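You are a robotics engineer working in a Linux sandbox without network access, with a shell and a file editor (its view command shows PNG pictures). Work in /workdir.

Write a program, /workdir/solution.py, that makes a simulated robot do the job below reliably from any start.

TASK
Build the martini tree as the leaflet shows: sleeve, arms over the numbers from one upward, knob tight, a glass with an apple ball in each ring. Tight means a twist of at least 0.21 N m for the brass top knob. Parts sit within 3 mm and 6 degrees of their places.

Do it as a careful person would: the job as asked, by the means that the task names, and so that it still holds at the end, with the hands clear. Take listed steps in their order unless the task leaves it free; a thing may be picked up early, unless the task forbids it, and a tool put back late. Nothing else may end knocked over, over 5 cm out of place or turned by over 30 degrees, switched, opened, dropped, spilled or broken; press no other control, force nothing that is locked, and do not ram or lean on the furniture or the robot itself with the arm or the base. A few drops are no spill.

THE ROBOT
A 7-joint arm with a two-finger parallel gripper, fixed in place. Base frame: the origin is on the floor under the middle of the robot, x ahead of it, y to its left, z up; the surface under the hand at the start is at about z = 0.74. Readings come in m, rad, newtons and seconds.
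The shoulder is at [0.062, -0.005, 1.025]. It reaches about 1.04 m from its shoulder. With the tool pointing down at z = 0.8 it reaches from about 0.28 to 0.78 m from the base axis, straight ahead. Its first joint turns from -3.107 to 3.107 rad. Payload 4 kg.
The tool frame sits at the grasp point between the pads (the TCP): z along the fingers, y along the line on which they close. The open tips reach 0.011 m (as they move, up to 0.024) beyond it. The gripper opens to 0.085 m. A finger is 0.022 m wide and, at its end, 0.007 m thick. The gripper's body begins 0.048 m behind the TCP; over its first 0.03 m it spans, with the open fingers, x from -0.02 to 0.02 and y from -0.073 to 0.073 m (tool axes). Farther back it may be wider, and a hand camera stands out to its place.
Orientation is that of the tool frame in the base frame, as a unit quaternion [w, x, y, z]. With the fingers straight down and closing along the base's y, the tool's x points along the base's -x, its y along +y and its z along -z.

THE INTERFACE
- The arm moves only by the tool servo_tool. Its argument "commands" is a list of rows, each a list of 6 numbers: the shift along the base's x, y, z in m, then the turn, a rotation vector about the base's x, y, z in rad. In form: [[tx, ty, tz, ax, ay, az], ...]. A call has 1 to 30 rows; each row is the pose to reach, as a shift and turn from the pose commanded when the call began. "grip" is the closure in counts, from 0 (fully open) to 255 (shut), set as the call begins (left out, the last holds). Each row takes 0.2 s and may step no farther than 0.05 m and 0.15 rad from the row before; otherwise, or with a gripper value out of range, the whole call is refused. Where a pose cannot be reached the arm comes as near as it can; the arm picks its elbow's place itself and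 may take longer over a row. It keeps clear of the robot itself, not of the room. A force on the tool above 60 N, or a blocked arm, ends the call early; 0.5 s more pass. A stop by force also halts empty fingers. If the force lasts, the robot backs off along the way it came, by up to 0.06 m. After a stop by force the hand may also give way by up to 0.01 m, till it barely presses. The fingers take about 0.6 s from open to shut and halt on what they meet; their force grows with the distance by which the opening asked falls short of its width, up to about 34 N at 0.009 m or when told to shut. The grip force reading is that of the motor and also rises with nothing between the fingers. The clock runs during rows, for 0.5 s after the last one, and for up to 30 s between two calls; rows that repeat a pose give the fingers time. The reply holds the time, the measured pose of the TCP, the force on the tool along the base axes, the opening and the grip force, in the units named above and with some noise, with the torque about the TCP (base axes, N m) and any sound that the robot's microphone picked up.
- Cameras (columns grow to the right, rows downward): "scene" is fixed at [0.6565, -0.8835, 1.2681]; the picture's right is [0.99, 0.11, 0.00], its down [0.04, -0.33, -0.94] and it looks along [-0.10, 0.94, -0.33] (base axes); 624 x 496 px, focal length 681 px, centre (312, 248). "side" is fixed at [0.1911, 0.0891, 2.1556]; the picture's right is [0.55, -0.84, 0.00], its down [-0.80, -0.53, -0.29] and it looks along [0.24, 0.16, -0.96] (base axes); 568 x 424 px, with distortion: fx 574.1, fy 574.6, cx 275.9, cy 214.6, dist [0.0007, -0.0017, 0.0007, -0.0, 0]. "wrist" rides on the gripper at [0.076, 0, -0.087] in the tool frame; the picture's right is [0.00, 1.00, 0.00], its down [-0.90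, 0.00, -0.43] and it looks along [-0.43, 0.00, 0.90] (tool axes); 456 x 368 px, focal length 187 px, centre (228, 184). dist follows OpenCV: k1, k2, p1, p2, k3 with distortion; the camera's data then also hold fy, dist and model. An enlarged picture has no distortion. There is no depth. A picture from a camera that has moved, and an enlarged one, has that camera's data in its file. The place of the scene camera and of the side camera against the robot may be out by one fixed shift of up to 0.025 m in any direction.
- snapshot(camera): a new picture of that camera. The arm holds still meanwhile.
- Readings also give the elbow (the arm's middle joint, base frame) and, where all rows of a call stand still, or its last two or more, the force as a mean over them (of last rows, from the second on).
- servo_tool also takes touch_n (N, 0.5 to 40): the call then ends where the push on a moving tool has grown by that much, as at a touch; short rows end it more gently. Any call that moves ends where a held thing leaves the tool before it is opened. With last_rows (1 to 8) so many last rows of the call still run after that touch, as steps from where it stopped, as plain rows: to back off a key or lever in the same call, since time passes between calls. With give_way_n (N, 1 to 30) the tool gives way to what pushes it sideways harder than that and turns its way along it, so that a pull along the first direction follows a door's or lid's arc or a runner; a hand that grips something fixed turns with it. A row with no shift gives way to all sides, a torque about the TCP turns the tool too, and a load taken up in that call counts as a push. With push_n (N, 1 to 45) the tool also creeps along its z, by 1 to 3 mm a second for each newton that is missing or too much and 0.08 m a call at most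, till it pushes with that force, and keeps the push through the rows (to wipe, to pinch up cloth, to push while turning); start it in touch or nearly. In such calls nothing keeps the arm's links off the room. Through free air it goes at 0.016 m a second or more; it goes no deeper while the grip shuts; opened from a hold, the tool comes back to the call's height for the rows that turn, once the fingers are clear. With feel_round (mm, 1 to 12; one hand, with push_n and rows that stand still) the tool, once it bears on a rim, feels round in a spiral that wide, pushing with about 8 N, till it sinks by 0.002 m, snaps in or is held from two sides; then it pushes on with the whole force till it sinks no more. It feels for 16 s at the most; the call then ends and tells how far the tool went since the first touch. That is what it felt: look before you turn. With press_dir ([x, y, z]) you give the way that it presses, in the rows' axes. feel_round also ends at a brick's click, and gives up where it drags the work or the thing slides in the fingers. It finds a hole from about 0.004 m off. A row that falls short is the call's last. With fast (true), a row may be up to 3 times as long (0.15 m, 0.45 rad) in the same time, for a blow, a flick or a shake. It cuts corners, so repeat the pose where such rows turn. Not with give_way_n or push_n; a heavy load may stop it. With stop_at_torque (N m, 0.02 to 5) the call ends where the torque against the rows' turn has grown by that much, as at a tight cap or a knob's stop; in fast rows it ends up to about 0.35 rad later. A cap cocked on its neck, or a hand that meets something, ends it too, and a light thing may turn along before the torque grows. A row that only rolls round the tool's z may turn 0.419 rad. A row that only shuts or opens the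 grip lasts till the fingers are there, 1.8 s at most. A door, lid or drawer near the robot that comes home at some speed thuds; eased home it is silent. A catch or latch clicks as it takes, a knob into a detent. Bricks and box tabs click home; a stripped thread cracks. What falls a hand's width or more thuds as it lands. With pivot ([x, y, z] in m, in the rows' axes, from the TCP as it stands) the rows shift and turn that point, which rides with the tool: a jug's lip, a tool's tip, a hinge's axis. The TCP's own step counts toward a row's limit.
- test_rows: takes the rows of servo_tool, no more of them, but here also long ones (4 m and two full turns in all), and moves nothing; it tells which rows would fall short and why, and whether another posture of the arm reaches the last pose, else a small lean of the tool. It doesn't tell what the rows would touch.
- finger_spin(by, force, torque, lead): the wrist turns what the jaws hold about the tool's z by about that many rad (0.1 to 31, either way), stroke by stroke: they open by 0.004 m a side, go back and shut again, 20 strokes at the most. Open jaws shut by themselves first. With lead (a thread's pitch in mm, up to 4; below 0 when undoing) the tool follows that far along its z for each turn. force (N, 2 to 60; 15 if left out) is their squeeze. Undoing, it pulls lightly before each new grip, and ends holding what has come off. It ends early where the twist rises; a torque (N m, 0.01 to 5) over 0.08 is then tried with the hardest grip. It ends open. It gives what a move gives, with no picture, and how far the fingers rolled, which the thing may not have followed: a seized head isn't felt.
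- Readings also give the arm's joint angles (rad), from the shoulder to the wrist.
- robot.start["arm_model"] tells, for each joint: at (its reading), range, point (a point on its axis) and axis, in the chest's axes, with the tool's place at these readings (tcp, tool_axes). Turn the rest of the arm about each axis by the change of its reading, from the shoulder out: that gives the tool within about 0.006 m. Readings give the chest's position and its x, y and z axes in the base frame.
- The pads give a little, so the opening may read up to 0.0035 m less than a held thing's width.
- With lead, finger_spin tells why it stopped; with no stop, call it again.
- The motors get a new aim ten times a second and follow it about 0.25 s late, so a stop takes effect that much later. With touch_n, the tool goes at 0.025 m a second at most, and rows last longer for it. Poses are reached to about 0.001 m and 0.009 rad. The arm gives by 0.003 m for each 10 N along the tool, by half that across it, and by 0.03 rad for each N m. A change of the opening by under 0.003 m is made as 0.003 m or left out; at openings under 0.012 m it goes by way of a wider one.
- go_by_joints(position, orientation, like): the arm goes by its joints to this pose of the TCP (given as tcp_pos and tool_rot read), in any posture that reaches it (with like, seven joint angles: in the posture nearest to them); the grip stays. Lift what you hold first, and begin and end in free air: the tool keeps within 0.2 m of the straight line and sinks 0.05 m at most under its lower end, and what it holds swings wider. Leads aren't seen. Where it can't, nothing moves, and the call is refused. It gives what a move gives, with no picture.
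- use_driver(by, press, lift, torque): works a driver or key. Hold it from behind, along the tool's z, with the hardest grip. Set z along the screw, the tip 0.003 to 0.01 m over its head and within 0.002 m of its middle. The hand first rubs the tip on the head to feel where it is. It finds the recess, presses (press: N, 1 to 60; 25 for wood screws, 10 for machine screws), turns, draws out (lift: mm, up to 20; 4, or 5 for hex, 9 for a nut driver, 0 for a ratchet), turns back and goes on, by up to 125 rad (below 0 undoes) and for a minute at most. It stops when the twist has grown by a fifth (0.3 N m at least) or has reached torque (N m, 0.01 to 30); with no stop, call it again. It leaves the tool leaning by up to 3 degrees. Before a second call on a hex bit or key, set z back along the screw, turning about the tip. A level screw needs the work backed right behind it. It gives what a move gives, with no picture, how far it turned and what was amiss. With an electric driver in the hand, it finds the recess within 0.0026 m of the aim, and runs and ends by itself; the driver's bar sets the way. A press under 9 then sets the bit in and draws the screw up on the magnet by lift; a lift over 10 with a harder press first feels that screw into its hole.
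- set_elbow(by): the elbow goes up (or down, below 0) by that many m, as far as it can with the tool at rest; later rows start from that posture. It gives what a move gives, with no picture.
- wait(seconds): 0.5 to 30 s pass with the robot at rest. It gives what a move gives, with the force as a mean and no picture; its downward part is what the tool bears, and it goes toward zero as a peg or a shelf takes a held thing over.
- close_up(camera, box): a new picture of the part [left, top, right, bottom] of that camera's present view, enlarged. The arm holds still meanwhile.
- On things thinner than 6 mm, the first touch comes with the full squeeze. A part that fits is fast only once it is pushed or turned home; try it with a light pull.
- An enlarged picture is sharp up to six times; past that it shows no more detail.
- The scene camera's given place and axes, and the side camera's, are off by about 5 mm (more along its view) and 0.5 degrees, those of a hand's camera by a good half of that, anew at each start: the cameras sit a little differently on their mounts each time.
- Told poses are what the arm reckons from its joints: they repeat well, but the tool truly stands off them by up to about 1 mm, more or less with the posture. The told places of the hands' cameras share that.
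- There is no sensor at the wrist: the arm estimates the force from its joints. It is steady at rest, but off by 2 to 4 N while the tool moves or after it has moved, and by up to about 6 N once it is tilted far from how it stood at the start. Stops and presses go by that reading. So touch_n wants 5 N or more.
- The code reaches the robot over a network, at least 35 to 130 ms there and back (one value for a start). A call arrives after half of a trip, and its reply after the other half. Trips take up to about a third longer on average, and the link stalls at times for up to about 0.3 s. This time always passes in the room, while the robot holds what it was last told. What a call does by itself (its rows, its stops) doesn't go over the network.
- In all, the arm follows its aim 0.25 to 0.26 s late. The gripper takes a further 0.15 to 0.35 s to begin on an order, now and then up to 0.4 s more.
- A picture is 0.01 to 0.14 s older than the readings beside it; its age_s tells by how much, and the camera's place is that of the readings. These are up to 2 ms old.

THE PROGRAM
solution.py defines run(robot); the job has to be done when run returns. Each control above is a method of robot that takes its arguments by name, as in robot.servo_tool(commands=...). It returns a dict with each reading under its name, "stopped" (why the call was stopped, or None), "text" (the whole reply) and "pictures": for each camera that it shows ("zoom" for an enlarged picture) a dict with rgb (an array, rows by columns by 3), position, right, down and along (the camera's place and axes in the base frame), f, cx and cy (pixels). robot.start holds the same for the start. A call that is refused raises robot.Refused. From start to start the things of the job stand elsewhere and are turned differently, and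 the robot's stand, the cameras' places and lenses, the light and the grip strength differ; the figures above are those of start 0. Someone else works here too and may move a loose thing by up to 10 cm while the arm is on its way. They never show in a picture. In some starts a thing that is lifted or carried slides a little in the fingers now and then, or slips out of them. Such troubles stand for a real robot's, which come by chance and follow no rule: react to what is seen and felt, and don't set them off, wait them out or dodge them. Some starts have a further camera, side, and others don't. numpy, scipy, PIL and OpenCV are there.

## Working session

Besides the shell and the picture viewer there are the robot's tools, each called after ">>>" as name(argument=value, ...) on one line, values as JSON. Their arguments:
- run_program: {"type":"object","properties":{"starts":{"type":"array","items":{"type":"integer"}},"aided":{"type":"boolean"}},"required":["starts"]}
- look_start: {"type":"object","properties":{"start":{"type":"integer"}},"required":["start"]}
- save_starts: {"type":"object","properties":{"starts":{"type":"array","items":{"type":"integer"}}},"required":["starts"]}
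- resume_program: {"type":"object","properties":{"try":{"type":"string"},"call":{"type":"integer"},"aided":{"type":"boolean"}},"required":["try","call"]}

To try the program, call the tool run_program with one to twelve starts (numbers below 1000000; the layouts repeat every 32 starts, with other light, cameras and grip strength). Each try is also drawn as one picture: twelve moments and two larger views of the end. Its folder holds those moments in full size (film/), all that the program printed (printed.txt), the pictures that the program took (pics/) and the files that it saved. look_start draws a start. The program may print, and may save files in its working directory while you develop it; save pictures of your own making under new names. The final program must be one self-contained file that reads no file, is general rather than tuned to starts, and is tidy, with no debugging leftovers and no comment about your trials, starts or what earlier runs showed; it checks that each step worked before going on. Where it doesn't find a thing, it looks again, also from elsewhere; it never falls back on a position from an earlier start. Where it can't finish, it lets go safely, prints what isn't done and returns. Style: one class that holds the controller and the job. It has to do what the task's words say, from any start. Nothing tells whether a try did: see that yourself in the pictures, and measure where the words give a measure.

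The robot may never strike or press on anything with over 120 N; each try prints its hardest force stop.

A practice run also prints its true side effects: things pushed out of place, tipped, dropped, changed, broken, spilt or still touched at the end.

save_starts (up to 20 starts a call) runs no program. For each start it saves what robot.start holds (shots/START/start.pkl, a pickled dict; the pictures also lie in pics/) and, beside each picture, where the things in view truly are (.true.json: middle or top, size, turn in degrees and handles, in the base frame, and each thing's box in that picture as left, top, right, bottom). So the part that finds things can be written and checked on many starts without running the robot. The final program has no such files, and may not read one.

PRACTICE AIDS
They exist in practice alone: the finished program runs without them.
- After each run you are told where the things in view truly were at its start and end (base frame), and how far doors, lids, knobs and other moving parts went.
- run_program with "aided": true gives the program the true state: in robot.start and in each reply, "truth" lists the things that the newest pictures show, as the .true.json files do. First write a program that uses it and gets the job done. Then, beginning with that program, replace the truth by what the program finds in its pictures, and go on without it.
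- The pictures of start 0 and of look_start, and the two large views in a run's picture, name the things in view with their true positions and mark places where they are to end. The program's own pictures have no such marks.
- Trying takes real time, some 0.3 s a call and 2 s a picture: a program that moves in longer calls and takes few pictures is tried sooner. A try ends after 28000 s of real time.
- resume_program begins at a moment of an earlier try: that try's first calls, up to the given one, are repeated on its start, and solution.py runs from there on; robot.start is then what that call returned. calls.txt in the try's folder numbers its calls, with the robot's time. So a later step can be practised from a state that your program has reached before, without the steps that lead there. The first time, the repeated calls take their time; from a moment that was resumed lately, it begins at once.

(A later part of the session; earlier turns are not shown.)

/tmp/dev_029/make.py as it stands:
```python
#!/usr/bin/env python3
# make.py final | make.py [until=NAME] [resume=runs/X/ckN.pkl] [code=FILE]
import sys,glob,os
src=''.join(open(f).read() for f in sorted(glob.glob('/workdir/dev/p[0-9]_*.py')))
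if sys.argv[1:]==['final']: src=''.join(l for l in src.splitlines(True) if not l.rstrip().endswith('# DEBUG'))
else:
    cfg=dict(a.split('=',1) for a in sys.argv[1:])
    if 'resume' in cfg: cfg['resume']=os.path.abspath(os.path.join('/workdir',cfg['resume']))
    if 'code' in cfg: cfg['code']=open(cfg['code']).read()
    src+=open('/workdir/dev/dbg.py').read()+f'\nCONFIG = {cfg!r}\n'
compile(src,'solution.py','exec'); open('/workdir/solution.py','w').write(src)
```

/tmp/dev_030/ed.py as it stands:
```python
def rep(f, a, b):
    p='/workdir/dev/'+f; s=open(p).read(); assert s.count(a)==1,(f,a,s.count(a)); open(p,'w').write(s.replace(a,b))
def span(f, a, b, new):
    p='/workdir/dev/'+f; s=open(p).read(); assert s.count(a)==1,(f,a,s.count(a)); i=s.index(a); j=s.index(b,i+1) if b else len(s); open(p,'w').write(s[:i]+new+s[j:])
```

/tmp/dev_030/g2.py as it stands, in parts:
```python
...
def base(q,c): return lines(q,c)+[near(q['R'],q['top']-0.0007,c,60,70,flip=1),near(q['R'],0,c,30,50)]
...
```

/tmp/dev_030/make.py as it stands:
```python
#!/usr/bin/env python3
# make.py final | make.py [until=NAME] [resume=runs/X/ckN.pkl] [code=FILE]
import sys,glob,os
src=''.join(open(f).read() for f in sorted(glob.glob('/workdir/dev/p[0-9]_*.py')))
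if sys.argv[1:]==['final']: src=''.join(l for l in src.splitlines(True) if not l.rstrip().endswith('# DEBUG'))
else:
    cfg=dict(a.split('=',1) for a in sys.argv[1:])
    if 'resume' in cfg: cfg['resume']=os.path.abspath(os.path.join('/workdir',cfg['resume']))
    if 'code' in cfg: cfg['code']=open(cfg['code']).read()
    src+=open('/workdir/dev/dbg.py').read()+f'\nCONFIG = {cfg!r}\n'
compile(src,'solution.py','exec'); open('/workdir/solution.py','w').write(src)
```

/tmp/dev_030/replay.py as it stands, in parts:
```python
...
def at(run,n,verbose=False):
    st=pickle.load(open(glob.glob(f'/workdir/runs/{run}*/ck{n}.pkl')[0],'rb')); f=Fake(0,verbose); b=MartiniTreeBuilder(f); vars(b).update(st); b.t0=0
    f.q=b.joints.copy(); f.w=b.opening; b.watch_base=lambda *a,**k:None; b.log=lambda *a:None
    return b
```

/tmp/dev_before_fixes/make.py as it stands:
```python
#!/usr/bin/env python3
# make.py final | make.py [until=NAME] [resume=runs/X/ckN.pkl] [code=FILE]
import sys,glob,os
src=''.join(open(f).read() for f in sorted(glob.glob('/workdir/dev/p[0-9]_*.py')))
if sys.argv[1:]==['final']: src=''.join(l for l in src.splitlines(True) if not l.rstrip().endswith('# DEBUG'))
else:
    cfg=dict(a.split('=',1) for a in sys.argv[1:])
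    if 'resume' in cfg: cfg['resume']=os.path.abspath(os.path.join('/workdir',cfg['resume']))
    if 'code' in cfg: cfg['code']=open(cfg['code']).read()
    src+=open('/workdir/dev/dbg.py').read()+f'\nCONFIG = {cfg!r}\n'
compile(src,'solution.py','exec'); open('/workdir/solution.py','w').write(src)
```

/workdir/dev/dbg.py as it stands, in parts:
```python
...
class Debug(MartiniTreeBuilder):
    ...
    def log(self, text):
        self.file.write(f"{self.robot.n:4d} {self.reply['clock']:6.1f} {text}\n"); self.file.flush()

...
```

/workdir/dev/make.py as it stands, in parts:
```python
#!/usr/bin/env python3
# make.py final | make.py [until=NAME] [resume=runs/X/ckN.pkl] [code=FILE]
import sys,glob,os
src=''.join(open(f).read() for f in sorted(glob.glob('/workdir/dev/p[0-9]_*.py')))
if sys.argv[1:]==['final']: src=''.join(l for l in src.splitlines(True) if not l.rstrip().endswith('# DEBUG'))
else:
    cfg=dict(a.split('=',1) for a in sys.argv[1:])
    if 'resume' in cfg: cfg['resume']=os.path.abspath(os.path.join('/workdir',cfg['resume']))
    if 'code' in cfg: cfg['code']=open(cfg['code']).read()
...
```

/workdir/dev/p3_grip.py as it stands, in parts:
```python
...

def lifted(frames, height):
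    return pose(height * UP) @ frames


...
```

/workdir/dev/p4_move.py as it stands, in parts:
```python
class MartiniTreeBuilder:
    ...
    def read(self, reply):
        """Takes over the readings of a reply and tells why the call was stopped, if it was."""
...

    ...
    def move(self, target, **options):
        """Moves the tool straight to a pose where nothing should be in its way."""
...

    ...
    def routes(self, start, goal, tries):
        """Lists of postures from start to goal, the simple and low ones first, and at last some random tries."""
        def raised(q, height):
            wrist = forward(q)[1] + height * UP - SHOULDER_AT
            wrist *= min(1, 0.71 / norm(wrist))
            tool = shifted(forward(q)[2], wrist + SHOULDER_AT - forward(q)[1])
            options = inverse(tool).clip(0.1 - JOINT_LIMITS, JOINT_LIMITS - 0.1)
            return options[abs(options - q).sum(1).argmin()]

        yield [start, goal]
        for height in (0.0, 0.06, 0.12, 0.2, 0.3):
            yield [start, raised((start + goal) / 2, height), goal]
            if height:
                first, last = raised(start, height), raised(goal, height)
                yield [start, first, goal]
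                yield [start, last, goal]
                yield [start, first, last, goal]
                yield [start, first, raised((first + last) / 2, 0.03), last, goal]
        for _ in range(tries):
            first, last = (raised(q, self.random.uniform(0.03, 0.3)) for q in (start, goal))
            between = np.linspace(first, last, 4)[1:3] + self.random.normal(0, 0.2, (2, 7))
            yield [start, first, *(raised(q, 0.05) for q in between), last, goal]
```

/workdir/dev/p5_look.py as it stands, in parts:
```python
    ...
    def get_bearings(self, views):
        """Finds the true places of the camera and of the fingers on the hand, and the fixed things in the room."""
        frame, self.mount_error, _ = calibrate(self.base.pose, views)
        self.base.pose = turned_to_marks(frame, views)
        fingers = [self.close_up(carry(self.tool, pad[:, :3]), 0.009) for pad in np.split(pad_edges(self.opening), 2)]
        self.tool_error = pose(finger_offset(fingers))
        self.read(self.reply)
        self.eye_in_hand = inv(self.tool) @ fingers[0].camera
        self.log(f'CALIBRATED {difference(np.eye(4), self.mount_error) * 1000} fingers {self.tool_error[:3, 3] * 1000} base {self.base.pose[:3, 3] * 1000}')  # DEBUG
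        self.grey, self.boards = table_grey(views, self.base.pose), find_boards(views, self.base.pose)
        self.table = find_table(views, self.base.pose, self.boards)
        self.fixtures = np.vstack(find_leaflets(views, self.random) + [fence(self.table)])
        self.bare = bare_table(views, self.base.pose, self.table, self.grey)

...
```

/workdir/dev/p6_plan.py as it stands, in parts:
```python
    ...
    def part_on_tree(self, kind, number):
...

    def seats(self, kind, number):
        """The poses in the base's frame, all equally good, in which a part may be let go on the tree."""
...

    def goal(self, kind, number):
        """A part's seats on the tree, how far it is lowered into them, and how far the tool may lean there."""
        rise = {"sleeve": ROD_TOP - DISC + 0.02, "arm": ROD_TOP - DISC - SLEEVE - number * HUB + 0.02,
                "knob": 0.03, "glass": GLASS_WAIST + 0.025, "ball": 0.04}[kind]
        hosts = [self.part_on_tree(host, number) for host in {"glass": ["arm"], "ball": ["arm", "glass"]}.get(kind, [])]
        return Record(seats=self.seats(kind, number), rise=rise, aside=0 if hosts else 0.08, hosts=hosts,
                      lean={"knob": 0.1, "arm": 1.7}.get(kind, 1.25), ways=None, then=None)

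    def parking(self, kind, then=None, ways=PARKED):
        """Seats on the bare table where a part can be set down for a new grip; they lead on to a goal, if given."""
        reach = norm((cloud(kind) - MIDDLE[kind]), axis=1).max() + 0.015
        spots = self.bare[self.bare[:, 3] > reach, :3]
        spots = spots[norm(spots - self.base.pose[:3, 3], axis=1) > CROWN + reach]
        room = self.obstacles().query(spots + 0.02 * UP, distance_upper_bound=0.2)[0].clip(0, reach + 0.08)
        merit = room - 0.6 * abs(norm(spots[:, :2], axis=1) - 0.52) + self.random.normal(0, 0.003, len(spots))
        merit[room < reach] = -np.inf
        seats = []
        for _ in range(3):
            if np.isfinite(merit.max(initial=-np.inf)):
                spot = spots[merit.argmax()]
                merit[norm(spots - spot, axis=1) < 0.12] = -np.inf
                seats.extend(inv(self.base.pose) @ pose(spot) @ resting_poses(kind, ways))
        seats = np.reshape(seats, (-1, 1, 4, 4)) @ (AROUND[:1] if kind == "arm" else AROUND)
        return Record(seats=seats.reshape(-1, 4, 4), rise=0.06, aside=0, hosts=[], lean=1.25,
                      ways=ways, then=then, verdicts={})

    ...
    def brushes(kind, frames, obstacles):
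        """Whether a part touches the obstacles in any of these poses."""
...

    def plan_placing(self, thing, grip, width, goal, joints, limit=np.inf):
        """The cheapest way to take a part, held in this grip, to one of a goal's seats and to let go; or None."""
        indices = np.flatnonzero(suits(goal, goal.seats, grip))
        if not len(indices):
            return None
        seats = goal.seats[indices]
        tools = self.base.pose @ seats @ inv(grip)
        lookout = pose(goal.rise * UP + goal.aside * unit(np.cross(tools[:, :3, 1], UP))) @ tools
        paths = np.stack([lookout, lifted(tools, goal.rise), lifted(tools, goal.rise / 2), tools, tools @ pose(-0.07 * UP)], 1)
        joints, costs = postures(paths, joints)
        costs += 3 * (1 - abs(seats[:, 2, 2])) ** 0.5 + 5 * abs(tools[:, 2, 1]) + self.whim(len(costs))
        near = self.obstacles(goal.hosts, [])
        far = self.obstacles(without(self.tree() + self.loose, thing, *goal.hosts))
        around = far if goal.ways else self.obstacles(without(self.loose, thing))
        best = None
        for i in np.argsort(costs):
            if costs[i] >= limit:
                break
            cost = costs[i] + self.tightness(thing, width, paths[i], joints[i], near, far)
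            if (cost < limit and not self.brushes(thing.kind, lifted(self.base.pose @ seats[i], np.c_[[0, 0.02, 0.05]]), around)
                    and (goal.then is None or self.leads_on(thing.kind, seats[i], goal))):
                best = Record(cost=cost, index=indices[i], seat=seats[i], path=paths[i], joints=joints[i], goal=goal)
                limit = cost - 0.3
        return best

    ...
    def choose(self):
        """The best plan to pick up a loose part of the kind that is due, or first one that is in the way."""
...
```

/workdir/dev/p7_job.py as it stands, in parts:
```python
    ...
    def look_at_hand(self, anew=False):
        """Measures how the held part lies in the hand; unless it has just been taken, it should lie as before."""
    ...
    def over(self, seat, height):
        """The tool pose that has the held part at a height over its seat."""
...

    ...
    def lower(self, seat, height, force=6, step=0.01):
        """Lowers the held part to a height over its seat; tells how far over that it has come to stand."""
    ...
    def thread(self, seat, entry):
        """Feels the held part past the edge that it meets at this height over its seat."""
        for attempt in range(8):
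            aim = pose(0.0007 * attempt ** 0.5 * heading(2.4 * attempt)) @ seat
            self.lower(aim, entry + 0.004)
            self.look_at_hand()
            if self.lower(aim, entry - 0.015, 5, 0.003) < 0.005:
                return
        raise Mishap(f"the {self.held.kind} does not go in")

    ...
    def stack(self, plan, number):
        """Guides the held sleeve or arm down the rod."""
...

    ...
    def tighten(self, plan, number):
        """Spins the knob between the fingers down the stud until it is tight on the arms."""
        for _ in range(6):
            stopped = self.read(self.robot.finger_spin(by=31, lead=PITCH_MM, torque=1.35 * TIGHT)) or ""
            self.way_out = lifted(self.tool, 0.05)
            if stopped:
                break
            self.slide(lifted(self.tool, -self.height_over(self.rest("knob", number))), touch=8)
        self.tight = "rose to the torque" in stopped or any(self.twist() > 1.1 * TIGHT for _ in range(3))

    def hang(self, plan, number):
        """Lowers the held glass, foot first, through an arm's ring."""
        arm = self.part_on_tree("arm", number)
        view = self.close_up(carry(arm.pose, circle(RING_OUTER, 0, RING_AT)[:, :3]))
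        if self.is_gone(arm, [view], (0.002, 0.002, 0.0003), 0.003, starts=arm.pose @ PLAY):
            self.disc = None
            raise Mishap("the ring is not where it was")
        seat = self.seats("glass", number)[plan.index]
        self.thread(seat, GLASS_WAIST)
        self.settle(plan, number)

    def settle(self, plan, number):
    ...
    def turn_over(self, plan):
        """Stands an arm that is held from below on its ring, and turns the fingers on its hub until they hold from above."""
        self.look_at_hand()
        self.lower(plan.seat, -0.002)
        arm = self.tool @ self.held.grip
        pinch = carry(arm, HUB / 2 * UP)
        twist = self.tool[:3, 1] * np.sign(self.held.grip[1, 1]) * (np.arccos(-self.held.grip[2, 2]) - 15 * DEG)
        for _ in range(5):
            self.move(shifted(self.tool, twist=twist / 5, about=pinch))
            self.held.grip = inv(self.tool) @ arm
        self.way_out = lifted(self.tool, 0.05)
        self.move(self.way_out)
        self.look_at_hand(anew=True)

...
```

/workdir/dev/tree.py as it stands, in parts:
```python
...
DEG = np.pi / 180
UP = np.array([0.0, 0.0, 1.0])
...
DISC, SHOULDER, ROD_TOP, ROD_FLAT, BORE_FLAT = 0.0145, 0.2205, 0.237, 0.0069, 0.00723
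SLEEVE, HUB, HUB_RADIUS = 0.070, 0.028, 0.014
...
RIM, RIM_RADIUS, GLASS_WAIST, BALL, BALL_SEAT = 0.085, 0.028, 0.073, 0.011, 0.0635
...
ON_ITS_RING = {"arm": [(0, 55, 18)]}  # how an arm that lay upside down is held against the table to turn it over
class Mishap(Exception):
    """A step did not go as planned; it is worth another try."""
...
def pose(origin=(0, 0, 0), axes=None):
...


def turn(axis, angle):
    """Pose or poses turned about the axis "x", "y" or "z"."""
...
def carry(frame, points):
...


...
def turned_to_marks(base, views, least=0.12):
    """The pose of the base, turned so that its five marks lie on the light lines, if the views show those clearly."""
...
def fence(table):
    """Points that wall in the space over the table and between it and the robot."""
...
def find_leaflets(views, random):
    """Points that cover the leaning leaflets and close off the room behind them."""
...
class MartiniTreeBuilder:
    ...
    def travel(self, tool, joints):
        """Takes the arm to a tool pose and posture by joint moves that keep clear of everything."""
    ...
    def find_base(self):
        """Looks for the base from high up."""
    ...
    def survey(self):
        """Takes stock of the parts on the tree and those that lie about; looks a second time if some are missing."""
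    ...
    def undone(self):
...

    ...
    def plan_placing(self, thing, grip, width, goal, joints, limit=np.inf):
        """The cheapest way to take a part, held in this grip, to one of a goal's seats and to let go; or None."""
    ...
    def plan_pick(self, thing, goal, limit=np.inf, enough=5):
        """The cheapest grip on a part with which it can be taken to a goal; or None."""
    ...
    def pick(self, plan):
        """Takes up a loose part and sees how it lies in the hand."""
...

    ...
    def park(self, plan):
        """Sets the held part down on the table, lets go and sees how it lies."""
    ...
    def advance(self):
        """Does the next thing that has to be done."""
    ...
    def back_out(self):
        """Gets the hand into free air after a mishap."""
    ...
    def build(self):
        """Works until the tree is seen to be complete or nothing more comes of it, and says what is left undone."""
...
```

View /workdir/dev/t.png

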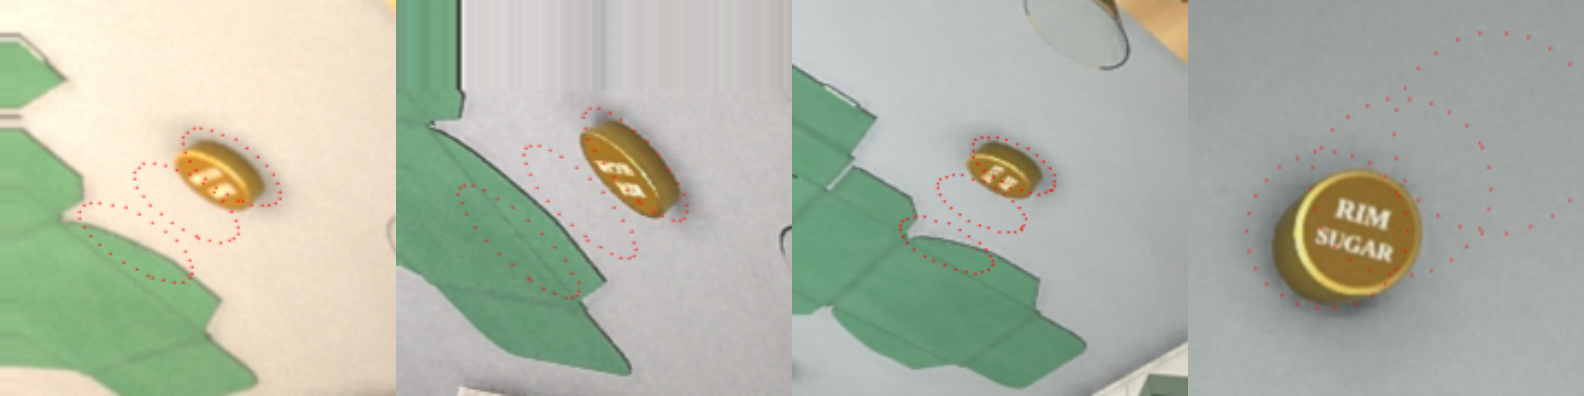

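```bash
cd /workdir && export OMP_NUM_THREADS=1 && cat > /tmp/e8.py <<'EOF'
exec(open('/workdir/dev/ed.py').read())
rep('p3_grip.py','''def lifted(frames, height):''','''def pivoted(grip):
    """The grips that follow, step by step, when the fingers turn on an arm's hub until they hold it from above."""
    angles = np.sign(grip[1, 1]) * np.linspace(0, np.arccos(-grip[2, 2]) - 15 * DEG, 7)[1:]
    pinch = carry(grip, HUB / 2 * UP)
    return pose(pinch) @ turn("y", -angles) @ pose(-pinch) @ grip


def lifted(frames, height):''')
rep('p6_plan.py','''        paths = np.stack([lookout, lifted(tools, goal.rise), lifted(tools, goal.rise / 2), tools, tools @ pose(-0.07 * UP)], 1)
''','''        onward = [tools @ pose(-0.07 * UP)]
        if goal.ways is ON_ITS_RING:
            onward = [tools @ grip @ inv(later) for later in pivoted(grip)]
            onward.append(lifted(onward[-1], 0.05))
        paths = np.stack([lookout, lifted(tools, goal.rise), lifted(tools, goal.rise / 2), tools, *onward], 1)
''')
rep('p6_plan.py','''            if (cost < limit and not self.brushes(thing.kind, lifted(self.base.pose @ seats[i], np.c_[[0, 0.02, 0.05]]), around)
''','''            if (cost < limit and not self.brushes(thing.kind, [lookout[i] @ grip], far)
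                    and not self.brushes(thing.kind, lifted(tools[i] @ grip, np.c_[[0, 0.02, 0.05]]), around)
''')
span('p6_plan.py','''    def goal(self, kind, number):''','''    def parking(''','''    def goal(self, kind, number):
        """A part's seats on the tree, how far over and beside them the hand stops to look, and how far it may lean."""
        rise = {"sleeve": ROD_TOP - DISC + 0.02, "arm": ROD_TOP - DISC - SLEEVE - number * HUB + 0.02,
                "knob": 0.03, "glass": GLASS_WAIST + 0.025, "ball": 0.04}[kind]
        hosts = [self.part_on_tree(host, number) for host in {"glass": ["arm"], "ball": ["arm", "glass"]}.get(kind, [])]
        return Record(seats=self.seats(kind, number), rise=rise, aside={"glass": 0.035, "ball": 0}.get(kind, 0.08),
                      hosts=hosts, lean={"knob": 0.1, "arm": 1.7}.get(kind, 1.25), ways=None, then=None)

''')
span('p7_job.py','''        arm = self.tool @ self.held.grip
        pinch = carry(arm, HUB / 2 * UP)''','''        self.way_out = lifted(self.tool, 0.05)
        self.move(self.way_out)''','''        arm = self.tool @ self.held.grip
        for grip in pivoted(self.held.grip):
            self.move(arm @ inv(grip))
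            self.held.grip = grip
''')
rep('p7_job.py','''            self.lower(aim, entry + 0.004)
            self.look_at_hand()
''','''            self.lower(aim, entry + 0.004)
            if self.held.kind != "glass":  # its faint foot does not show against the ring
                self.look_at_hand()
''')
rep('p7_job.py','''        seat = self.seats("glass", number)[plan.index]
        self.thread(seat, GLASS_WAIST)''','''        seat = self.seats("glass", number)[plan.index]
        self.way_out = self.over(seat, plan.goal.rise)
        self.move(self.way_out, touch=8)
        self.thread(seat, GLASS_WAIST)''')
rep('p5_look.py','''        self.base.pose = turned_to_marks(frame, views)
        fingers =''','''        self.base.pose = turned_to_marks(frame, views)
        leaflets = find_leaflets(views, self.random)
        if not leaflets and self.setbacks < 2:
            raise Mishap("did not see where the leaflet stands")
        fingers =''')
rep('p5_look.py','np.vstack(find_leaflets(views, self.random) + [fence(self.table)])','np.vstack(leaflets + [fence(self.table)])')
rep('p4_move.py','''            between = np.linspace(first, last, 4)[1:3] + self.random.normal(0, 0.2, (2, 7))
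            yield [start, first, *(raised(q, 0.05) for q in between), last, goal]''','''            detour = np.linspace(first, last, 4)[1:3] + self.random.normal(0, 0.2, (2, 7))
            yield [start, first, *(raised(q, 0.05) for q in detour), last, goal]''')
EOF
python /tmp/e8.py && cat > dev/t_a.py <<'EOF'
exec(open('/workdir/dev/replay.py').read())
for run,ck in (('036_start16',383),('036_start16',545),('036_start16',856),('031_start13',372),('031_start13',594)):
    b=at(run,ck); b.setbacks=0; t=time.process_time()
    try:
        p=b.choose(); g=p.placing.goal; print(run,ck,p.thing.kind,round(p.cost,1),'turn' if g.ways is ON_ITS_RING else 'park' if g.ways else 'tree',(b.base.pose@p.placing.seat)[:3,3].round(2),p.placing.joints[[0,-1]].round(1).tolist(),f'{time.process_time()-t:.0f}s',flush=True)
    except Mishap as m: print(run,ck,m)
EOF
python dev/t_a.py
```

```text
036_start16 383 arm 11.9 turn [0.4  0.37 0.83] [[0.4, 1.1, -0.3, 0.9, -0.4, 1.8, -0.6], [0.9, 0.5, -0.5, 2.1, 1.4, 0.9, -2.6]] 1s
036_start16 545 arm 10.2 park [0.39 0.34 0.77] [[0.4, 0.6, -0.0, 2.2, -1.7, 0.6, -0.3], [0.3, 0.6, -0.0, 2.3, -1.7, 0.6, -0.2]] 5s
036_start16 856 arm 5.4 park [0.48 0.33 0.77] [[0.7, 0.8, 0.0, 1.3, 0.2, 1.1, 0.7], [0.8, 0.8, -0.0, 1.3, 0.1, 1.2, 0.7]] 9s
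031_start13 372 arm 13.6 turn [ 0.55 -0.08  0.83] [[-0.2, 0.9, 0.7, 2.3, -1.9, 1.6, -0.0], [0.3, 1.1, 0.6, 0.9, 0.0, 1.7, -2.6]] 0s
031_start13 594 arm 4.1 park [0.67 0.04 0.77] [[0.0, 0.9, -0.0, 1.2, -0.0, 1.0, -2.4], [0.0, 0.9, 0.0, 1.2, -0.0, 1.1, -2.4]] 10s
```

```bash
cd /workdir && export OMP_NUM_THREADS=1 && python dev/make.py resume=runs/036_start16/ck383.pkl "until=knob 0"
```

```text
(no output)
```

>>> resume_program(try="036_start16", call=383)

```text
start 16: the program ran to its end; ended at 734 s after 121 calls; force stops 0; side effects: none; picture: runs/037_start16/film.png
truly, at the start (base frame, m): martini tree base middle [0.488, -0.044, 0.858], turned -132.0 degrees; long brass sleeve middle [0.592, 0.097, 0.783], turned 149.0 degrees; brass tree arm middle [0.305, 0.156, 0.762], turned 90.0 degrees; tasting glass middle [0.577, -0.336, 0.79], turned -7.0 degrees; apple ball middle [0.308, -0.249, 0.751], turned 64.0 degrees; brass tree arm middle [0.393, 0.213, 0.762], turned 90.0 degrees; tasting glass middle [0.499, -0.29, 0.79], turned -91.0 degrees; apple ball middle [0.395, -0.419, 0.759], turned 148.0 degrees; brass tree arm middle [0.455, 0.213, 0.762], turned 90.0 degrees; tasting glass middle [0.414, -0.288, 0.79], turned -91.0 degrees; apple ball middle [0.429, -0.345, 0.759], turned 136.0 degrees; brass tree arm middle [0.517, 0.213, 0.762], turned 90.0 degrees; tasting glass middle [0.679, -0.419, 0.782], turned -157.0 degrees; apple ball middle [0.3, -0.409, 0.751], turned -14.0 degrees; brass tree arm middle [0.649, 0.226, 0.759], turned 1.0 degrees; tasting glass middle [0.497, -0.38, 0.79], turned -91.0 degrees
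truly, at the end (base frame, m): martini tree base middle [0.488, -0.044, 0.858], turned -132.0 degrees; long brass sleeve middle [0.488, -0.044, 0.789], turned 138.0 degrees; brass tree arm middle [0.453, -0.012, 0.838], turned 138.0 degrees; tasting glass middle [0.577, -0.336, 0.79], turned -7.0 degrees; apple ball middle [0.308, -0.249, 0.751], turned 64.0 degrees; brass tree arm middle [0.507, 0.0, 0.949], turned 66.0 degrees; tasting glass middle [0.499, -0.29, 0.79], turned -91.0 degrees; apple ball middle [0.395, -0.419, 0.759], turned 148.0 degrees; brass tree arm middle [0.535, -0.048, 0.922], turned -6.0 degrees; tasting glass middle [0.414, -0.288, 0.79], turned -91.0 degrees; apple ball middle [0.429, -0.345, 0.759], turned 136.0 degrees; brass tree arm middle [0.447, -0.068, 0.866], turned -150.0 degrees; tasting glass middle [0.679, -0.419, 0.782], turned -157.0 degrees; apple ball middle [0.3, -0.409, 0.751], turned -14.0 degrees; brass tree arm middle [0.499, -0.09, 0.894], turned -78.0 degrees; tasting glass middle [0.497, -0.38, 0.79], turned -91.0 degrees
Trying again: the arm is not where it was.
<string>", line 1, in <module>
  File "solution.py", line 1861, in build
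    self.advance()
    ~~~~~~~~~~~~^^
  File "solution.py", line 1966, in advance
    if step == CONFIG.get('until'): raise SystemError('until')
                                    ^^^^^^^^^^^^^^^^^^^^^^^^^^
SystemError: until

real 150 cpu 49 calls 503
```

```bash
cd /workdir && dev/lg $(ls runs | tail -1) 380 480 170 | grep -v "REFUSED" | head -50
```

```text
 383 548.3 CHECKPOINT ck383 STEP arm 4 
 383 548.3 PICK arm at [ 343.7 -553.4 750.5] cost 11.9 lean -108 to turn
 388 559.9 sv [0. 0. 0. 0. 0. 0.] {'grip': 138} -> p[ 344.8 -492.3 852.2] F[ 2.4 -1.1 -0.9] w38.8/0
 391 560.7 SEE 58 arm 0.00 NOT THERE d[0. 0. 0.] r[0. 0. 0.] at[ 350.9 -509.1 768. ] tilt 168.2
 391 560.7 MISHAP the arm is not where it was
 393 562.6 sv [0. 0. 0.1 0. 0. 0. ] {'touch_n': 20} -> p[ 344.8 -492.3 852.1] F[ 2.4 -1. -0.9] w38.8/0
 393 563.6 CHECKPOINT ck393 STEP arm 4 
 408 591.9 SEE 59 base 0.83 d[ 0.1 -0.2 0. ] r[-0. -0. 0.] at[489.8 -45. 739.5] tilt 0.1
 408 591.9 SEE 60 arm 0.81 d[ 0.1 0.2 -0.1] r[-0. -0.1 -0.1] at[489.8 -45.1 823.8] tilt 0.3
 408 591.9 SEE 61 arm 0.84 d[-0.1 -0.2 -0. ] r[-0. 0. -0.4] at[489.6 -45.8 850.7] tilt 0.4
 408 591.9 SEE 62 arm 0.84 d[0.1 0. 0.1] r[-0. -0. -0.3] at[489.9 -45.5 878.8] tilt 0.5
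 408 591.9 SEE 63 arm 0.77 d[-0. 0. -0.1] r[ 0. 0.2 -0.2] at[489.7 -45.1 907.2] tilt 0.7
 408 591.9 SEE 64 arm 0.14 NOT THERE d[0. 0. 0.] r[0. 0. 0.] at[489.5 -45. 936. ] tilt 0.1
 471 660.3 STOCK 12 a0.88[411. 226. 755.]<0 g0.74[ 499. -383. 798.]<0 g0.73[ 501. -292. 797.]<0 g0.72[ 416. -290. 797.]<0 g0.71[ 579. -338. 797.]<0 g0.63[ 681. -422. 791.
 471 660.3 CHECKPOINT ck471 STEP arm 4 
 471 660.3 PICK arm at [411.3 226.3 755.1] cost 1.4 lean 36 
 477 705.3 sv [0. 0. 0. 0. 0. 0.] {'grip': 138} -> p[409.6 187.3 863.8] F[ 1.3 0.1 -0.8] w38.8/0
 480 706.1 SEE 65 arm 0.87 d[-0.4 -0.2 1. ] r[ 0.1 -1.5 0.1] at[412.8 178.7 748. ] tilt 1.5
```

```bash
cd /workdir && export OMP_NUM_THREADS=1 && cat > /tmp/c_flip.py <<'EOF'
while b.undone()[0] != ('arm', 4) or b.held or b.in_doubt:
    try: b.advance()
    except Mishap as m:
        b.log(f'MISHAP {m}'); b.back_out()
for attempt in range(4):
    try:
        if b.disc is None: b.find_base()
        if b.in_doubt: b.survey()
        arm = [t for t in b.loose if t.kind == 'arm'][0]
        if arm.pose[2, 2] < -0.5: break
        g = b.parking('arm', None, {'arm': [(180, 75, 18), (180, 60, 18)]}); g.lean = 1.4
        plan = b.plan_pick(arm, g)
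        if not plan: break
        b.log('FLIP')
        b.pick(plan)
        p = b.plan_placing(b.held, b.held.grip, b.held.width, g, b.joints) or plan.placing
        b.travel(p.path[0], p.joints[0]); b.way_out = b.tool
        b.park(p)
    except Mishap as m:
        b.log(f'FLIPMISHAP {m}'); b.back_out()
    b.in_doubt = True
b.setbacks = 0
b.build()
EOF
python dev/make.py code=/tmp/c_flip.py
```

```text
(no output)
```

>>> run_program(starts=[16,11,2,31], aided=true)

```text
start 16: the program ran to its end; ended at 2295 s after 1330 calls; force stops 0; side effects: none; picture: runs/038_start16/film.png
truly, at the start (base frame, m): martini tree base middle [0.488, -0.044, 0.858], turned -132.0 degrees; long brass sleeve middle [0.592, 0.097, 0.783], turned 149.0 degrees; brass tree arm middle [0.305, 0.156, 0.762], turned 90.0 degrees; tasting glass middle [0.577, -0.336, 0.79], turned -7.0 degrees; apple ball middle [0.308, -0.249, 0.751], turned 64.0 degrees; brass tree arm middle [0.393, 0.213, 0.762], turned 90.0 degrees; tasting glass middle [0.499, -0.29, 0.79], turned -91.0 degrees; apple ball middle [0.395, -0.419, 0.759], turned 148.0 degrees; brass tree arm middle [0.455, 0.213, 0.762], turned 90.0 degrees; tasting glass middle [0.414, -0.288, 0.79], turned -91.0 degrees; apple ball middle [0.429, -0.345, 0.759], turned 136.0 degrees; brass tree arm middle [0.517, 0.213, 0.762], turned 90.0 degrees; tasting glass middle [0.679, -0.419, 0.782], turned -157.0 degrees; apple ball middle [0.3, -0.409, 0.751], turned -14.0 degrees; brass tree arm middle [0.649, 0.226, 0.759], turned 1.0 degrees; tasting glass middle [0.497, -0.38, 0.79], turned -91.0 degrees
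truly, at the end (base frame, m): martini tree base middle [0.488, -0.044, 0.858], turned -132.0 degrees; long brass sleeve middle [0.488, -0.044, 0.789], turned 67.0 degrees; brass tree arm middle [0.452, -0.013, 0.838], turned 139.0 degrees; tasting glass middle [0.424, 0.012, 0.8], turned 154.0 degrees; apple ball middle [0.522, 0.034, 0.935], turned 99.0 degrees; brass tree arm middle [0.507, 0.0, 0.95], turned 66.0 degrees; tasting glass middle [0.507, -0.126, 0.857], turned -72.0 degrees; apple ball middle [0.573, -0.053, 0.908], turned -176.0 degrees; brass tree arm middle [0.499, -0.09, 0.894], turned -78.0 degrees; tasting glass middle [0.415, -0.086, 0.829], turned -61.0 degrees; apple ball middle [0.424, 0.012, 0.823], turned -45.0 degrees; brass tree arm middle [0.447, -0.068, 0.866], turned -150.0 degrees; tasting glass middle [0.522, 0.034, 0.912], turned 141.0 degrees; apple ball middle [0.415, -0.086, 0.852], turned 44.0 degrees; brass tree arm middle [0.535, -0.049, 0.922], turned -6.0 degrees; tasting glass middle [0.573, -0.053, 0.885], turned -12.0 degrees
Trying again: the held thing left the tool.
Trying again: cannot make out the arm in the hand.
Trying again: cannot make out the arm in the hand.
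Trying again: cannot make out the arm in the hand.
Trying again: the arm is not where it was let go.
The martini tree is built.
real 1961 cpu 502 calls 1322

start 11: the program ran to its end; ended at 1476 s after 861 calls; force stops 0; side effects: none; picture: runs/038_start11/film.png
truly, at the start (base frame, m): martini tree base middle [0.57, 0.343, 0.858], turned -11.0 degrees; long brass sleeve middle [0.447, 0.496, 0.783], turned -45.0 degrees; brass tree arm middle [0.244, 0.439, 0.762], turned 135.0 degrees; tasting glass middle [0.763, 0.238, 0.79], turned 150.0 degrees; apple ball middle [0.64, 0.051, 0.759], turned -131.0 degrees; brass tree arm middle [0.288, 0.483, 0.762], turned 135.0 degrees; tasting glass middle [0.654, 0.197, 0.79], turned -46.0 degrees; apple ball middle [0.604, 0.072, 0.759], turned 19.0 degrees; brass tree arm middle [0.332, 0.527, 0.762], turned 135.0 degrees; tasting glass middle [0.593, 0.137, 0.79], turned -46.0 degrees; apple ball middle [0.598, 0.038, 0.759], turned 38.0 degrees; brass tree arm middle [0.376, 0.57, 0.762], turned 135.0 degrees; tasting glass middle [0.839, 0.141, 0.782], turned -18.0 degrees; apple ball middle [0.704, 0.021, 0.751], turned -43.0 degrees; brass tree arm middle [0.446, 0.682, 0.759], turned 66.0 degrees; tasting glass middle [0.717, 0.132, 0.79], turned -46.0 degrees
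truly, at the end (base frame, m): martini tree base middle [0.57, 0.344, 0.858], turned -11.0 degrees; long brass sleeve middle [0.57, 0.343, 0.789], turned -30.0 degrees; brass tree arm middle [0.56, 0.297, 0.838], turned -101.0 degrees; tasting glass middle [0.633, 0.401, 0.857], turned 154.0 degrees; apple ball middle [0.486, 0.334, 0.935], turned -97.0 degrees; brass tree arm middle [0.523, 0.338, 0.95], turned -174.0 degrees; tasting glass middle [0.535, 0.421, 0.885], turned -26.0 degrees; apple ball middle [0.535, 0.421, 0.908], turned 52.0 degrees; brass tree arm middle [0.611, 0.32, 0.866], turned -29.0 degrees; tasting glass middle [0.553, 0.261, 0.801], turned 76.0 degrees; apple ball middle [0.633, 0.401, 0.88], turned -137.0 degrees; brass tree arm middle [0.55, 0.387, 0.922], turned 114.0 degrees; tasting glass middle [0.486, 0.334, 0.912], turned -69.0 degrees; apple ball middle [0.553, 0.261, 0.824], turned -110.0 degrees; brass tree arm middle [0.605, 0.376, 0.894], turned 42.0 degrees; tasting glass middle [0.644, 0.302, 0.828], turned -45.0 degrees
Trying again: cannot make out the arm in the hand.
The martini tree is built.
real 1336 cpu 292 calls 856

start 2: the program ran to its end; ended at 2047 s after 1245 calls; force stops 0; side effects: none; picture: runs/038_start2/film.png
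truly, at the start (base frame, m): martini tree base middle [0.487, 0.268, 0.858], turned 48.0 degrees; long brass sleeve middle [0.465, 0.462, 0.783], turned 161.0 degrees; brass tree arm middle [0.105, 0.399, 0.762], turned 155.0 degrees; tasting glass middle [0.838, 0.214, 0.782], turned 42.0 degrees; apple ball middle [0.641, -0.009, 0.759], turned 167.0 degrees; brass tree arm middle [0.234, 0.393, 0.762], turned 135.0 degrees; tasting glass middle [0.649, 0.089, 0.79], turned -45.0 degrees; apple ball middle [0.545, -0.029, 0.759], turned 45.0 degrees; brass tree arm middle [0.277, 0.437, 0.762], turned 135.0 degrees; tasting glass middle [0.589, 0.029, 0.79], turned -45.0 degrees; apple ball middle [0.659, -0.089, 0.759], turned 119.0 degrees; brass tree arm middle [0.321, 0.481, 0.762], turned 135.0 degrees; tasting glass middle [0.891, 0.048, 0.763], turned 60.0 degrees; apple ball middle [0.592, -0.043, 0.759], turned 122.0 degrees; brass tree arm middle [0.399, 0.624, 0.754], turned 118.0 degrees; tasting glass middle [0.635, 0.201, 0.763], turned 49.0 degrees
truly, at the end (base frame, m): martini tree base middle [0.487, 0.268, 0.858], turned 48.0 degrees; long brass sleeve middle [0.486, 0.268, 0.789], turned 102.0 degrees; brass tree arm middle [0.522, 0.236, 0.838], turned -42.0 degrees; tasting glass middle [0.469, 0.351, 0.857], turned -45.0 degrees; apple ball middle [0.549, 0.211, 0.824], turned -175.0 degrees; brass tree arm middle [0.467, 0.225, 0.95], turned -114.0 degrees; tasting glass middle [0.56, 0.31, 0.829], turned 4.0 degrees; apple ball middle [0.469, 0.351, 0.88], turned 80.0 degrees; brass tree arm middle [0.439, 0.273, 0.922], turned 174.0 degrees; tasting glass middle [0.549, 0.211, 0.801], turned -72.0 degrees; apple ball middle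 [0.56, 0.31, 0.852], turned 154.0 degrees; brass tree arm middle [0.477, 0.314, 0.894], turned 102.0 degrees; tasting glass middle [0.451, 0.19, 0.913], turned 13.0 degrees; apple ball middle [0.402, 0.276, 0.908], turned 163.0 degrees; brass tree arm middle [0.528, 0.292, 0.866], turned 30.0 degrees; tasting glass middle [0.402, 0.276, 0.885], turned -73.0 degrees
Trying again: cannot make out the arm in the hand.
Trying again: cannot make out the arm in the hand.
Trying again: cannot make out the arm in the hand.
Trying again: the arm is not where it was let go.
Trying again: the glass is not where it was.
Trying again: the glass does not go in.
Trying again: the glass does not go in.
Trying again: the glass does not go in.
The martini tree is built.
real 1840 cpu 394 calls 1241

start 31: the program ran to its end; ended at 1832 s after 996 calls; force stops 0; side effects: none; picture: runs/038_start31/film.png
truly, at the start (base frame, m): martini tree base middle [0.513, 0.307, 0.858], turned -180.0 degrees; long brass sleeve middle [0.455, 0.48, 0.754], turned 45.0 degrees; brass tree arm middle [0.249, 0.328, 0.762], turned -135.0 degrees; tasting glass middle [0.716, 0.249, 0.79], turned -45.0 degrees; apple ball middle [0.52, 0.046, 0.751], turned 81.0 degrees; brass tree arm middle [0.223, 0.472, 0.762], turned 136.0 degrees; tasting glass middle [0.656, 0.188, 0.79], turned -45.0 degrees; apple ball middle [0.578, 0.044, 0.759], turned -45.0 degrees; brass tree arm middle [0.266, 0.517, 0.762], turned 136.0 degrees; tasting glass middle [0.597, 0.128, 0.79], turned -45.0 degrees; apple ball middle [0.622, -0.026, 0.759], turned 115.0 degrees; brass tree arm middle [0.309, 0.562, 0.762], turned 136.0 degrees; tasting glass middle [0.849, 0.158, 0.782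], turned 134.0 degrees; apple ball middle [0.594, 0.002, 0.759], turned -27.0 degrees; brass tree arm middle [0.352, 0.606, 0.762], turned 136.0 degrees; tasting glass middle [0.72, 0.125, 0.79], turned -45.0 degrees
truly, at the end (base frame, m): martini tree base middle [0.513, 0.307, 0.858], turned -180.0 degrees; long brass sleeve middle [0.513, 0.307, 0.789], turned 162.0 degrees; brass tree arm middle [0.467, 0.321, 0.866], turned 163.0 degrees; tasting glass middle [0.716, 0.249, 0.79], turned -45.0 degrees; apple ball middle [0.52, 0.046, 0.751], turned 81.0 degrees; brass tree arm middle [0.485, 0.268, 0.894], turned -126.0 degrees; tasting glass middle [0.656, 0.188, 0.79], turned -45.0 degrees; apple ball middle [0.578, 0.044, 0.759], turned -45.0 degrees; brass tree arm middle [0.102, 0.575, 0.747], turned 89.0 degrees; tasting glass middle [0.597, 0.128, 0.79], turned -45.0 degrees; apple ball middle [0.622, -0.026, 0.759], turned 115.0 degrees; brass tree arm middle [0.541, 0.269, 0.921], turned -54.0 degrees; tasting glass middle [0.849, 0.158, 0.782], turned 134.0 degrees; apple ball middle [0.594, 0.002, 0.759], turned -27.0 degrees; brass tree arm middle [0.512, 0.354, 0.838], turned 90.0 degrees; tasting glass middle [0.72, 0.125, 0.79], turned -45.0 degrees
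Not done: arm 5, knob 1, glass 1, glass 2, glass 3, glass 4, glass 5, ball 1, ball 2, ball 3, ball 4, ball 5.
real 1736 cpu 621 calls 984
```

```bash
cd /workdir; for s in 16 11 2 31; do echo == $s; grep -E "PICK|MISHAP|FLIP|leant" runs/038_start$s/log.txt | awk '/FLIP/{f=1} f' | grep -v "PICK glass\|PICK ball" | cut -c1-110 | head -22; done
```

```text
== 16
 453  729.0 FLIP
 453  729.0 PICK arm at [394.4 212.  754.7] cost 5.2 lean 36 to turn
 484  790.0 FLIPMISHAP the arm is not where it was let go
 562  895.1 PICK arm at [388.5 361.6 750.2] cost 9.4 lean 120 to turn
 587  953.1 PICK arm at [367.  371.2 752. ] cost 9.4 lean 120 to turn
 609  977.9 PICK arm at [357.2 371.6 752.1] cost 4.4 lean 168 to park
 632 1017.5 PICK arm at [350.7 375.1 752.1] cost 10.3 lean -108 to turn
 649 1041.4 MISHAP the held thing left the tool; the commanded pose is now the measured one
 730 1140.6 PICK arm at [361.9 368.2 751.7] cost 9.6 lean 120 to turn
 753 1198.7 PICK arm at [359.  373.5 752. ] cost 9.5 lean 120 to turn
 775 1223.7 PICK arm at [357.5 372.2 752. ] cost 4.4 lean 168 to park
 798 1263.5 PICK arm at [359.  374.9 752. ] cost 10.3 lean -108 to turn
 831 1317.9 MISHAP cannot make out the arm in the hand
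 838 1337.8 MISHAP cannot make out the arm in the hand
 844 1344.3 MISHAP cannot make out the arm in the hand
 855 1363.2 MISHAP the arm is not where it was let go
 933 1464.2 PICK arm at [ 330.  -563.5  748.2] cost 3.1 lean -12 
 963 1533.1 PICK knob at [412.6 101.1 764.1] cost 1.2 lean -0 
== 11
 269  401.1 FLIP
 269  401.1 PICK arm at [289.2 482.8 755.3] cost 4.2 lean 36 to turn
 294  445.8 FLIPMISHAP the arm is not where it was let go
 371  524.4 PICK arm at [141.2 548.6 751.9] cost 5.2 lean 120 to park
 396  588.1 PICK arm at [219.3 645.1 752.3] cost 4.2 lean 168 to park
 419  624.4 PICK arm at [211.2 642.8 751.6] cost 11.4 lean -108 to turn
 450  675.2 MISHAP cannot make out the arm in the hand
 463  702.6 PICK arm at [ 805.5 -109.4  746.5] cost 2.2 lean 12 
 495  747.4 PICK knob at [318.4 379.7 764.7] cost 1.4 lean -0 
== 2
 299  470.1 FLIP
 299  470.1 PICK arm at [232.4 392.5 755.1] cost 5.2 lean 36 to turn
 326  524.5 FLIPMISHAP the arm is not where it was let go
 404  621.5 PICK arm at [ 778.5 -134.7  751.3] cost 5.8 lean -144 to park
 426  685.1 PICK arm at [ 805.6 -143.   751.4] cost 5.1 lean -144 to park
 450  724.1 PICK arm at [435.6 767.8 751.7] cost 9.7 lean -96 to turn
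 482  777.9 MISHAP cannot make out the arm in the hand
 489  793.5 MISHAP cannot make out the arm in the hand
 495  800.1 MISHAP cannot make out the arm in the hand
 506  823.5 MISHAP the arm is not where it was let go
 646  994.2 PICK arm at [ 792.8 -139.   746.1] cost 5.0 lean -0 
 675 1047.2 PICK knob at [356.2 360.  764.1] cost 0.7 lean -0 
 795 1389.9 MISHAP the glass is not where it was
 998 1670.6 MISHAP the glass does not go in
1022 1698.1 MISHAP the glass does not go in
1046 1725.5 MISHAP the glass does not go in
== 31
 278  432.0 FLIP
 278  432.0 PICK arm at [265.5 516.9 755. ] cost 3.7 lean 36 to turn
 303  475.7 FLIPMISHAP the arm is not where it was let go
 380  573.3 FLIP
 380  573.3 PICK arm at [148.3 630.3 746.5] cost 3.1 lean 48 to turn
 406  638.7 FLIPMISHAP the arm is not where it was let go
 483  718.4 PICK arm at [234.1 718.3 750.4] cost 5.2 lean 144 to park
 506  781.3 PICK arm at [181.2 666.6 751.8] cost 5.2 lean 156 to park
 528  830.3 PICK arm at [101.6 576.8 751.4] cost 6.2 lean 180 to park
 551  881.4 PICK arm at [ 742.7 -124.   751.9] cost 6.0 lean 144 to park
 578  940.6 PICK arm at [182.4 666.  751.8] cost 6.3 lean -132 to park
 600  985.8 PICK arm at [183.1 666.2 752.1] cost 6.3 lean 156 to park
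 623 1033.8 PICK arm at [102.2 575.8 752. ] cost 6.1 lean -168 to park
 645 1079.8 PICK arm at [102.4 576.2 751.9] cost 6.3 lean -156 to park
 668 1124.7 PICK arm at [ 772.1 -124.1  752.2] cost 5.8 lean -156 to park
 693 1169.5 PICK arm at [102.2 576.1 752.6] cost 6.4 lean 156 to park
 716 1218.4 PICK arm at [102.6 576.2 751.7] cost 6.7 lean 168 to park
 741 1268.8 PICK arm at [ 752.3 -124.6  752. ] cost 5.9 lean -156 to park
 766 1327.1 PICK arm at [181.8 666.1 752.7] cost 6.2 lean 180 to park
 790 1375.5 PICK arm at [101.7 576.9 752.2] cost 5.5 lean -168 to park
 815 1431.6 PICK arm at [ 762.8 -123.9  752.4] cost 4.3 lean -168 to park
 837 1474.7 PICK arm at [ 763.  -124.   752.4] cost 6.1 lean 156 to park
```

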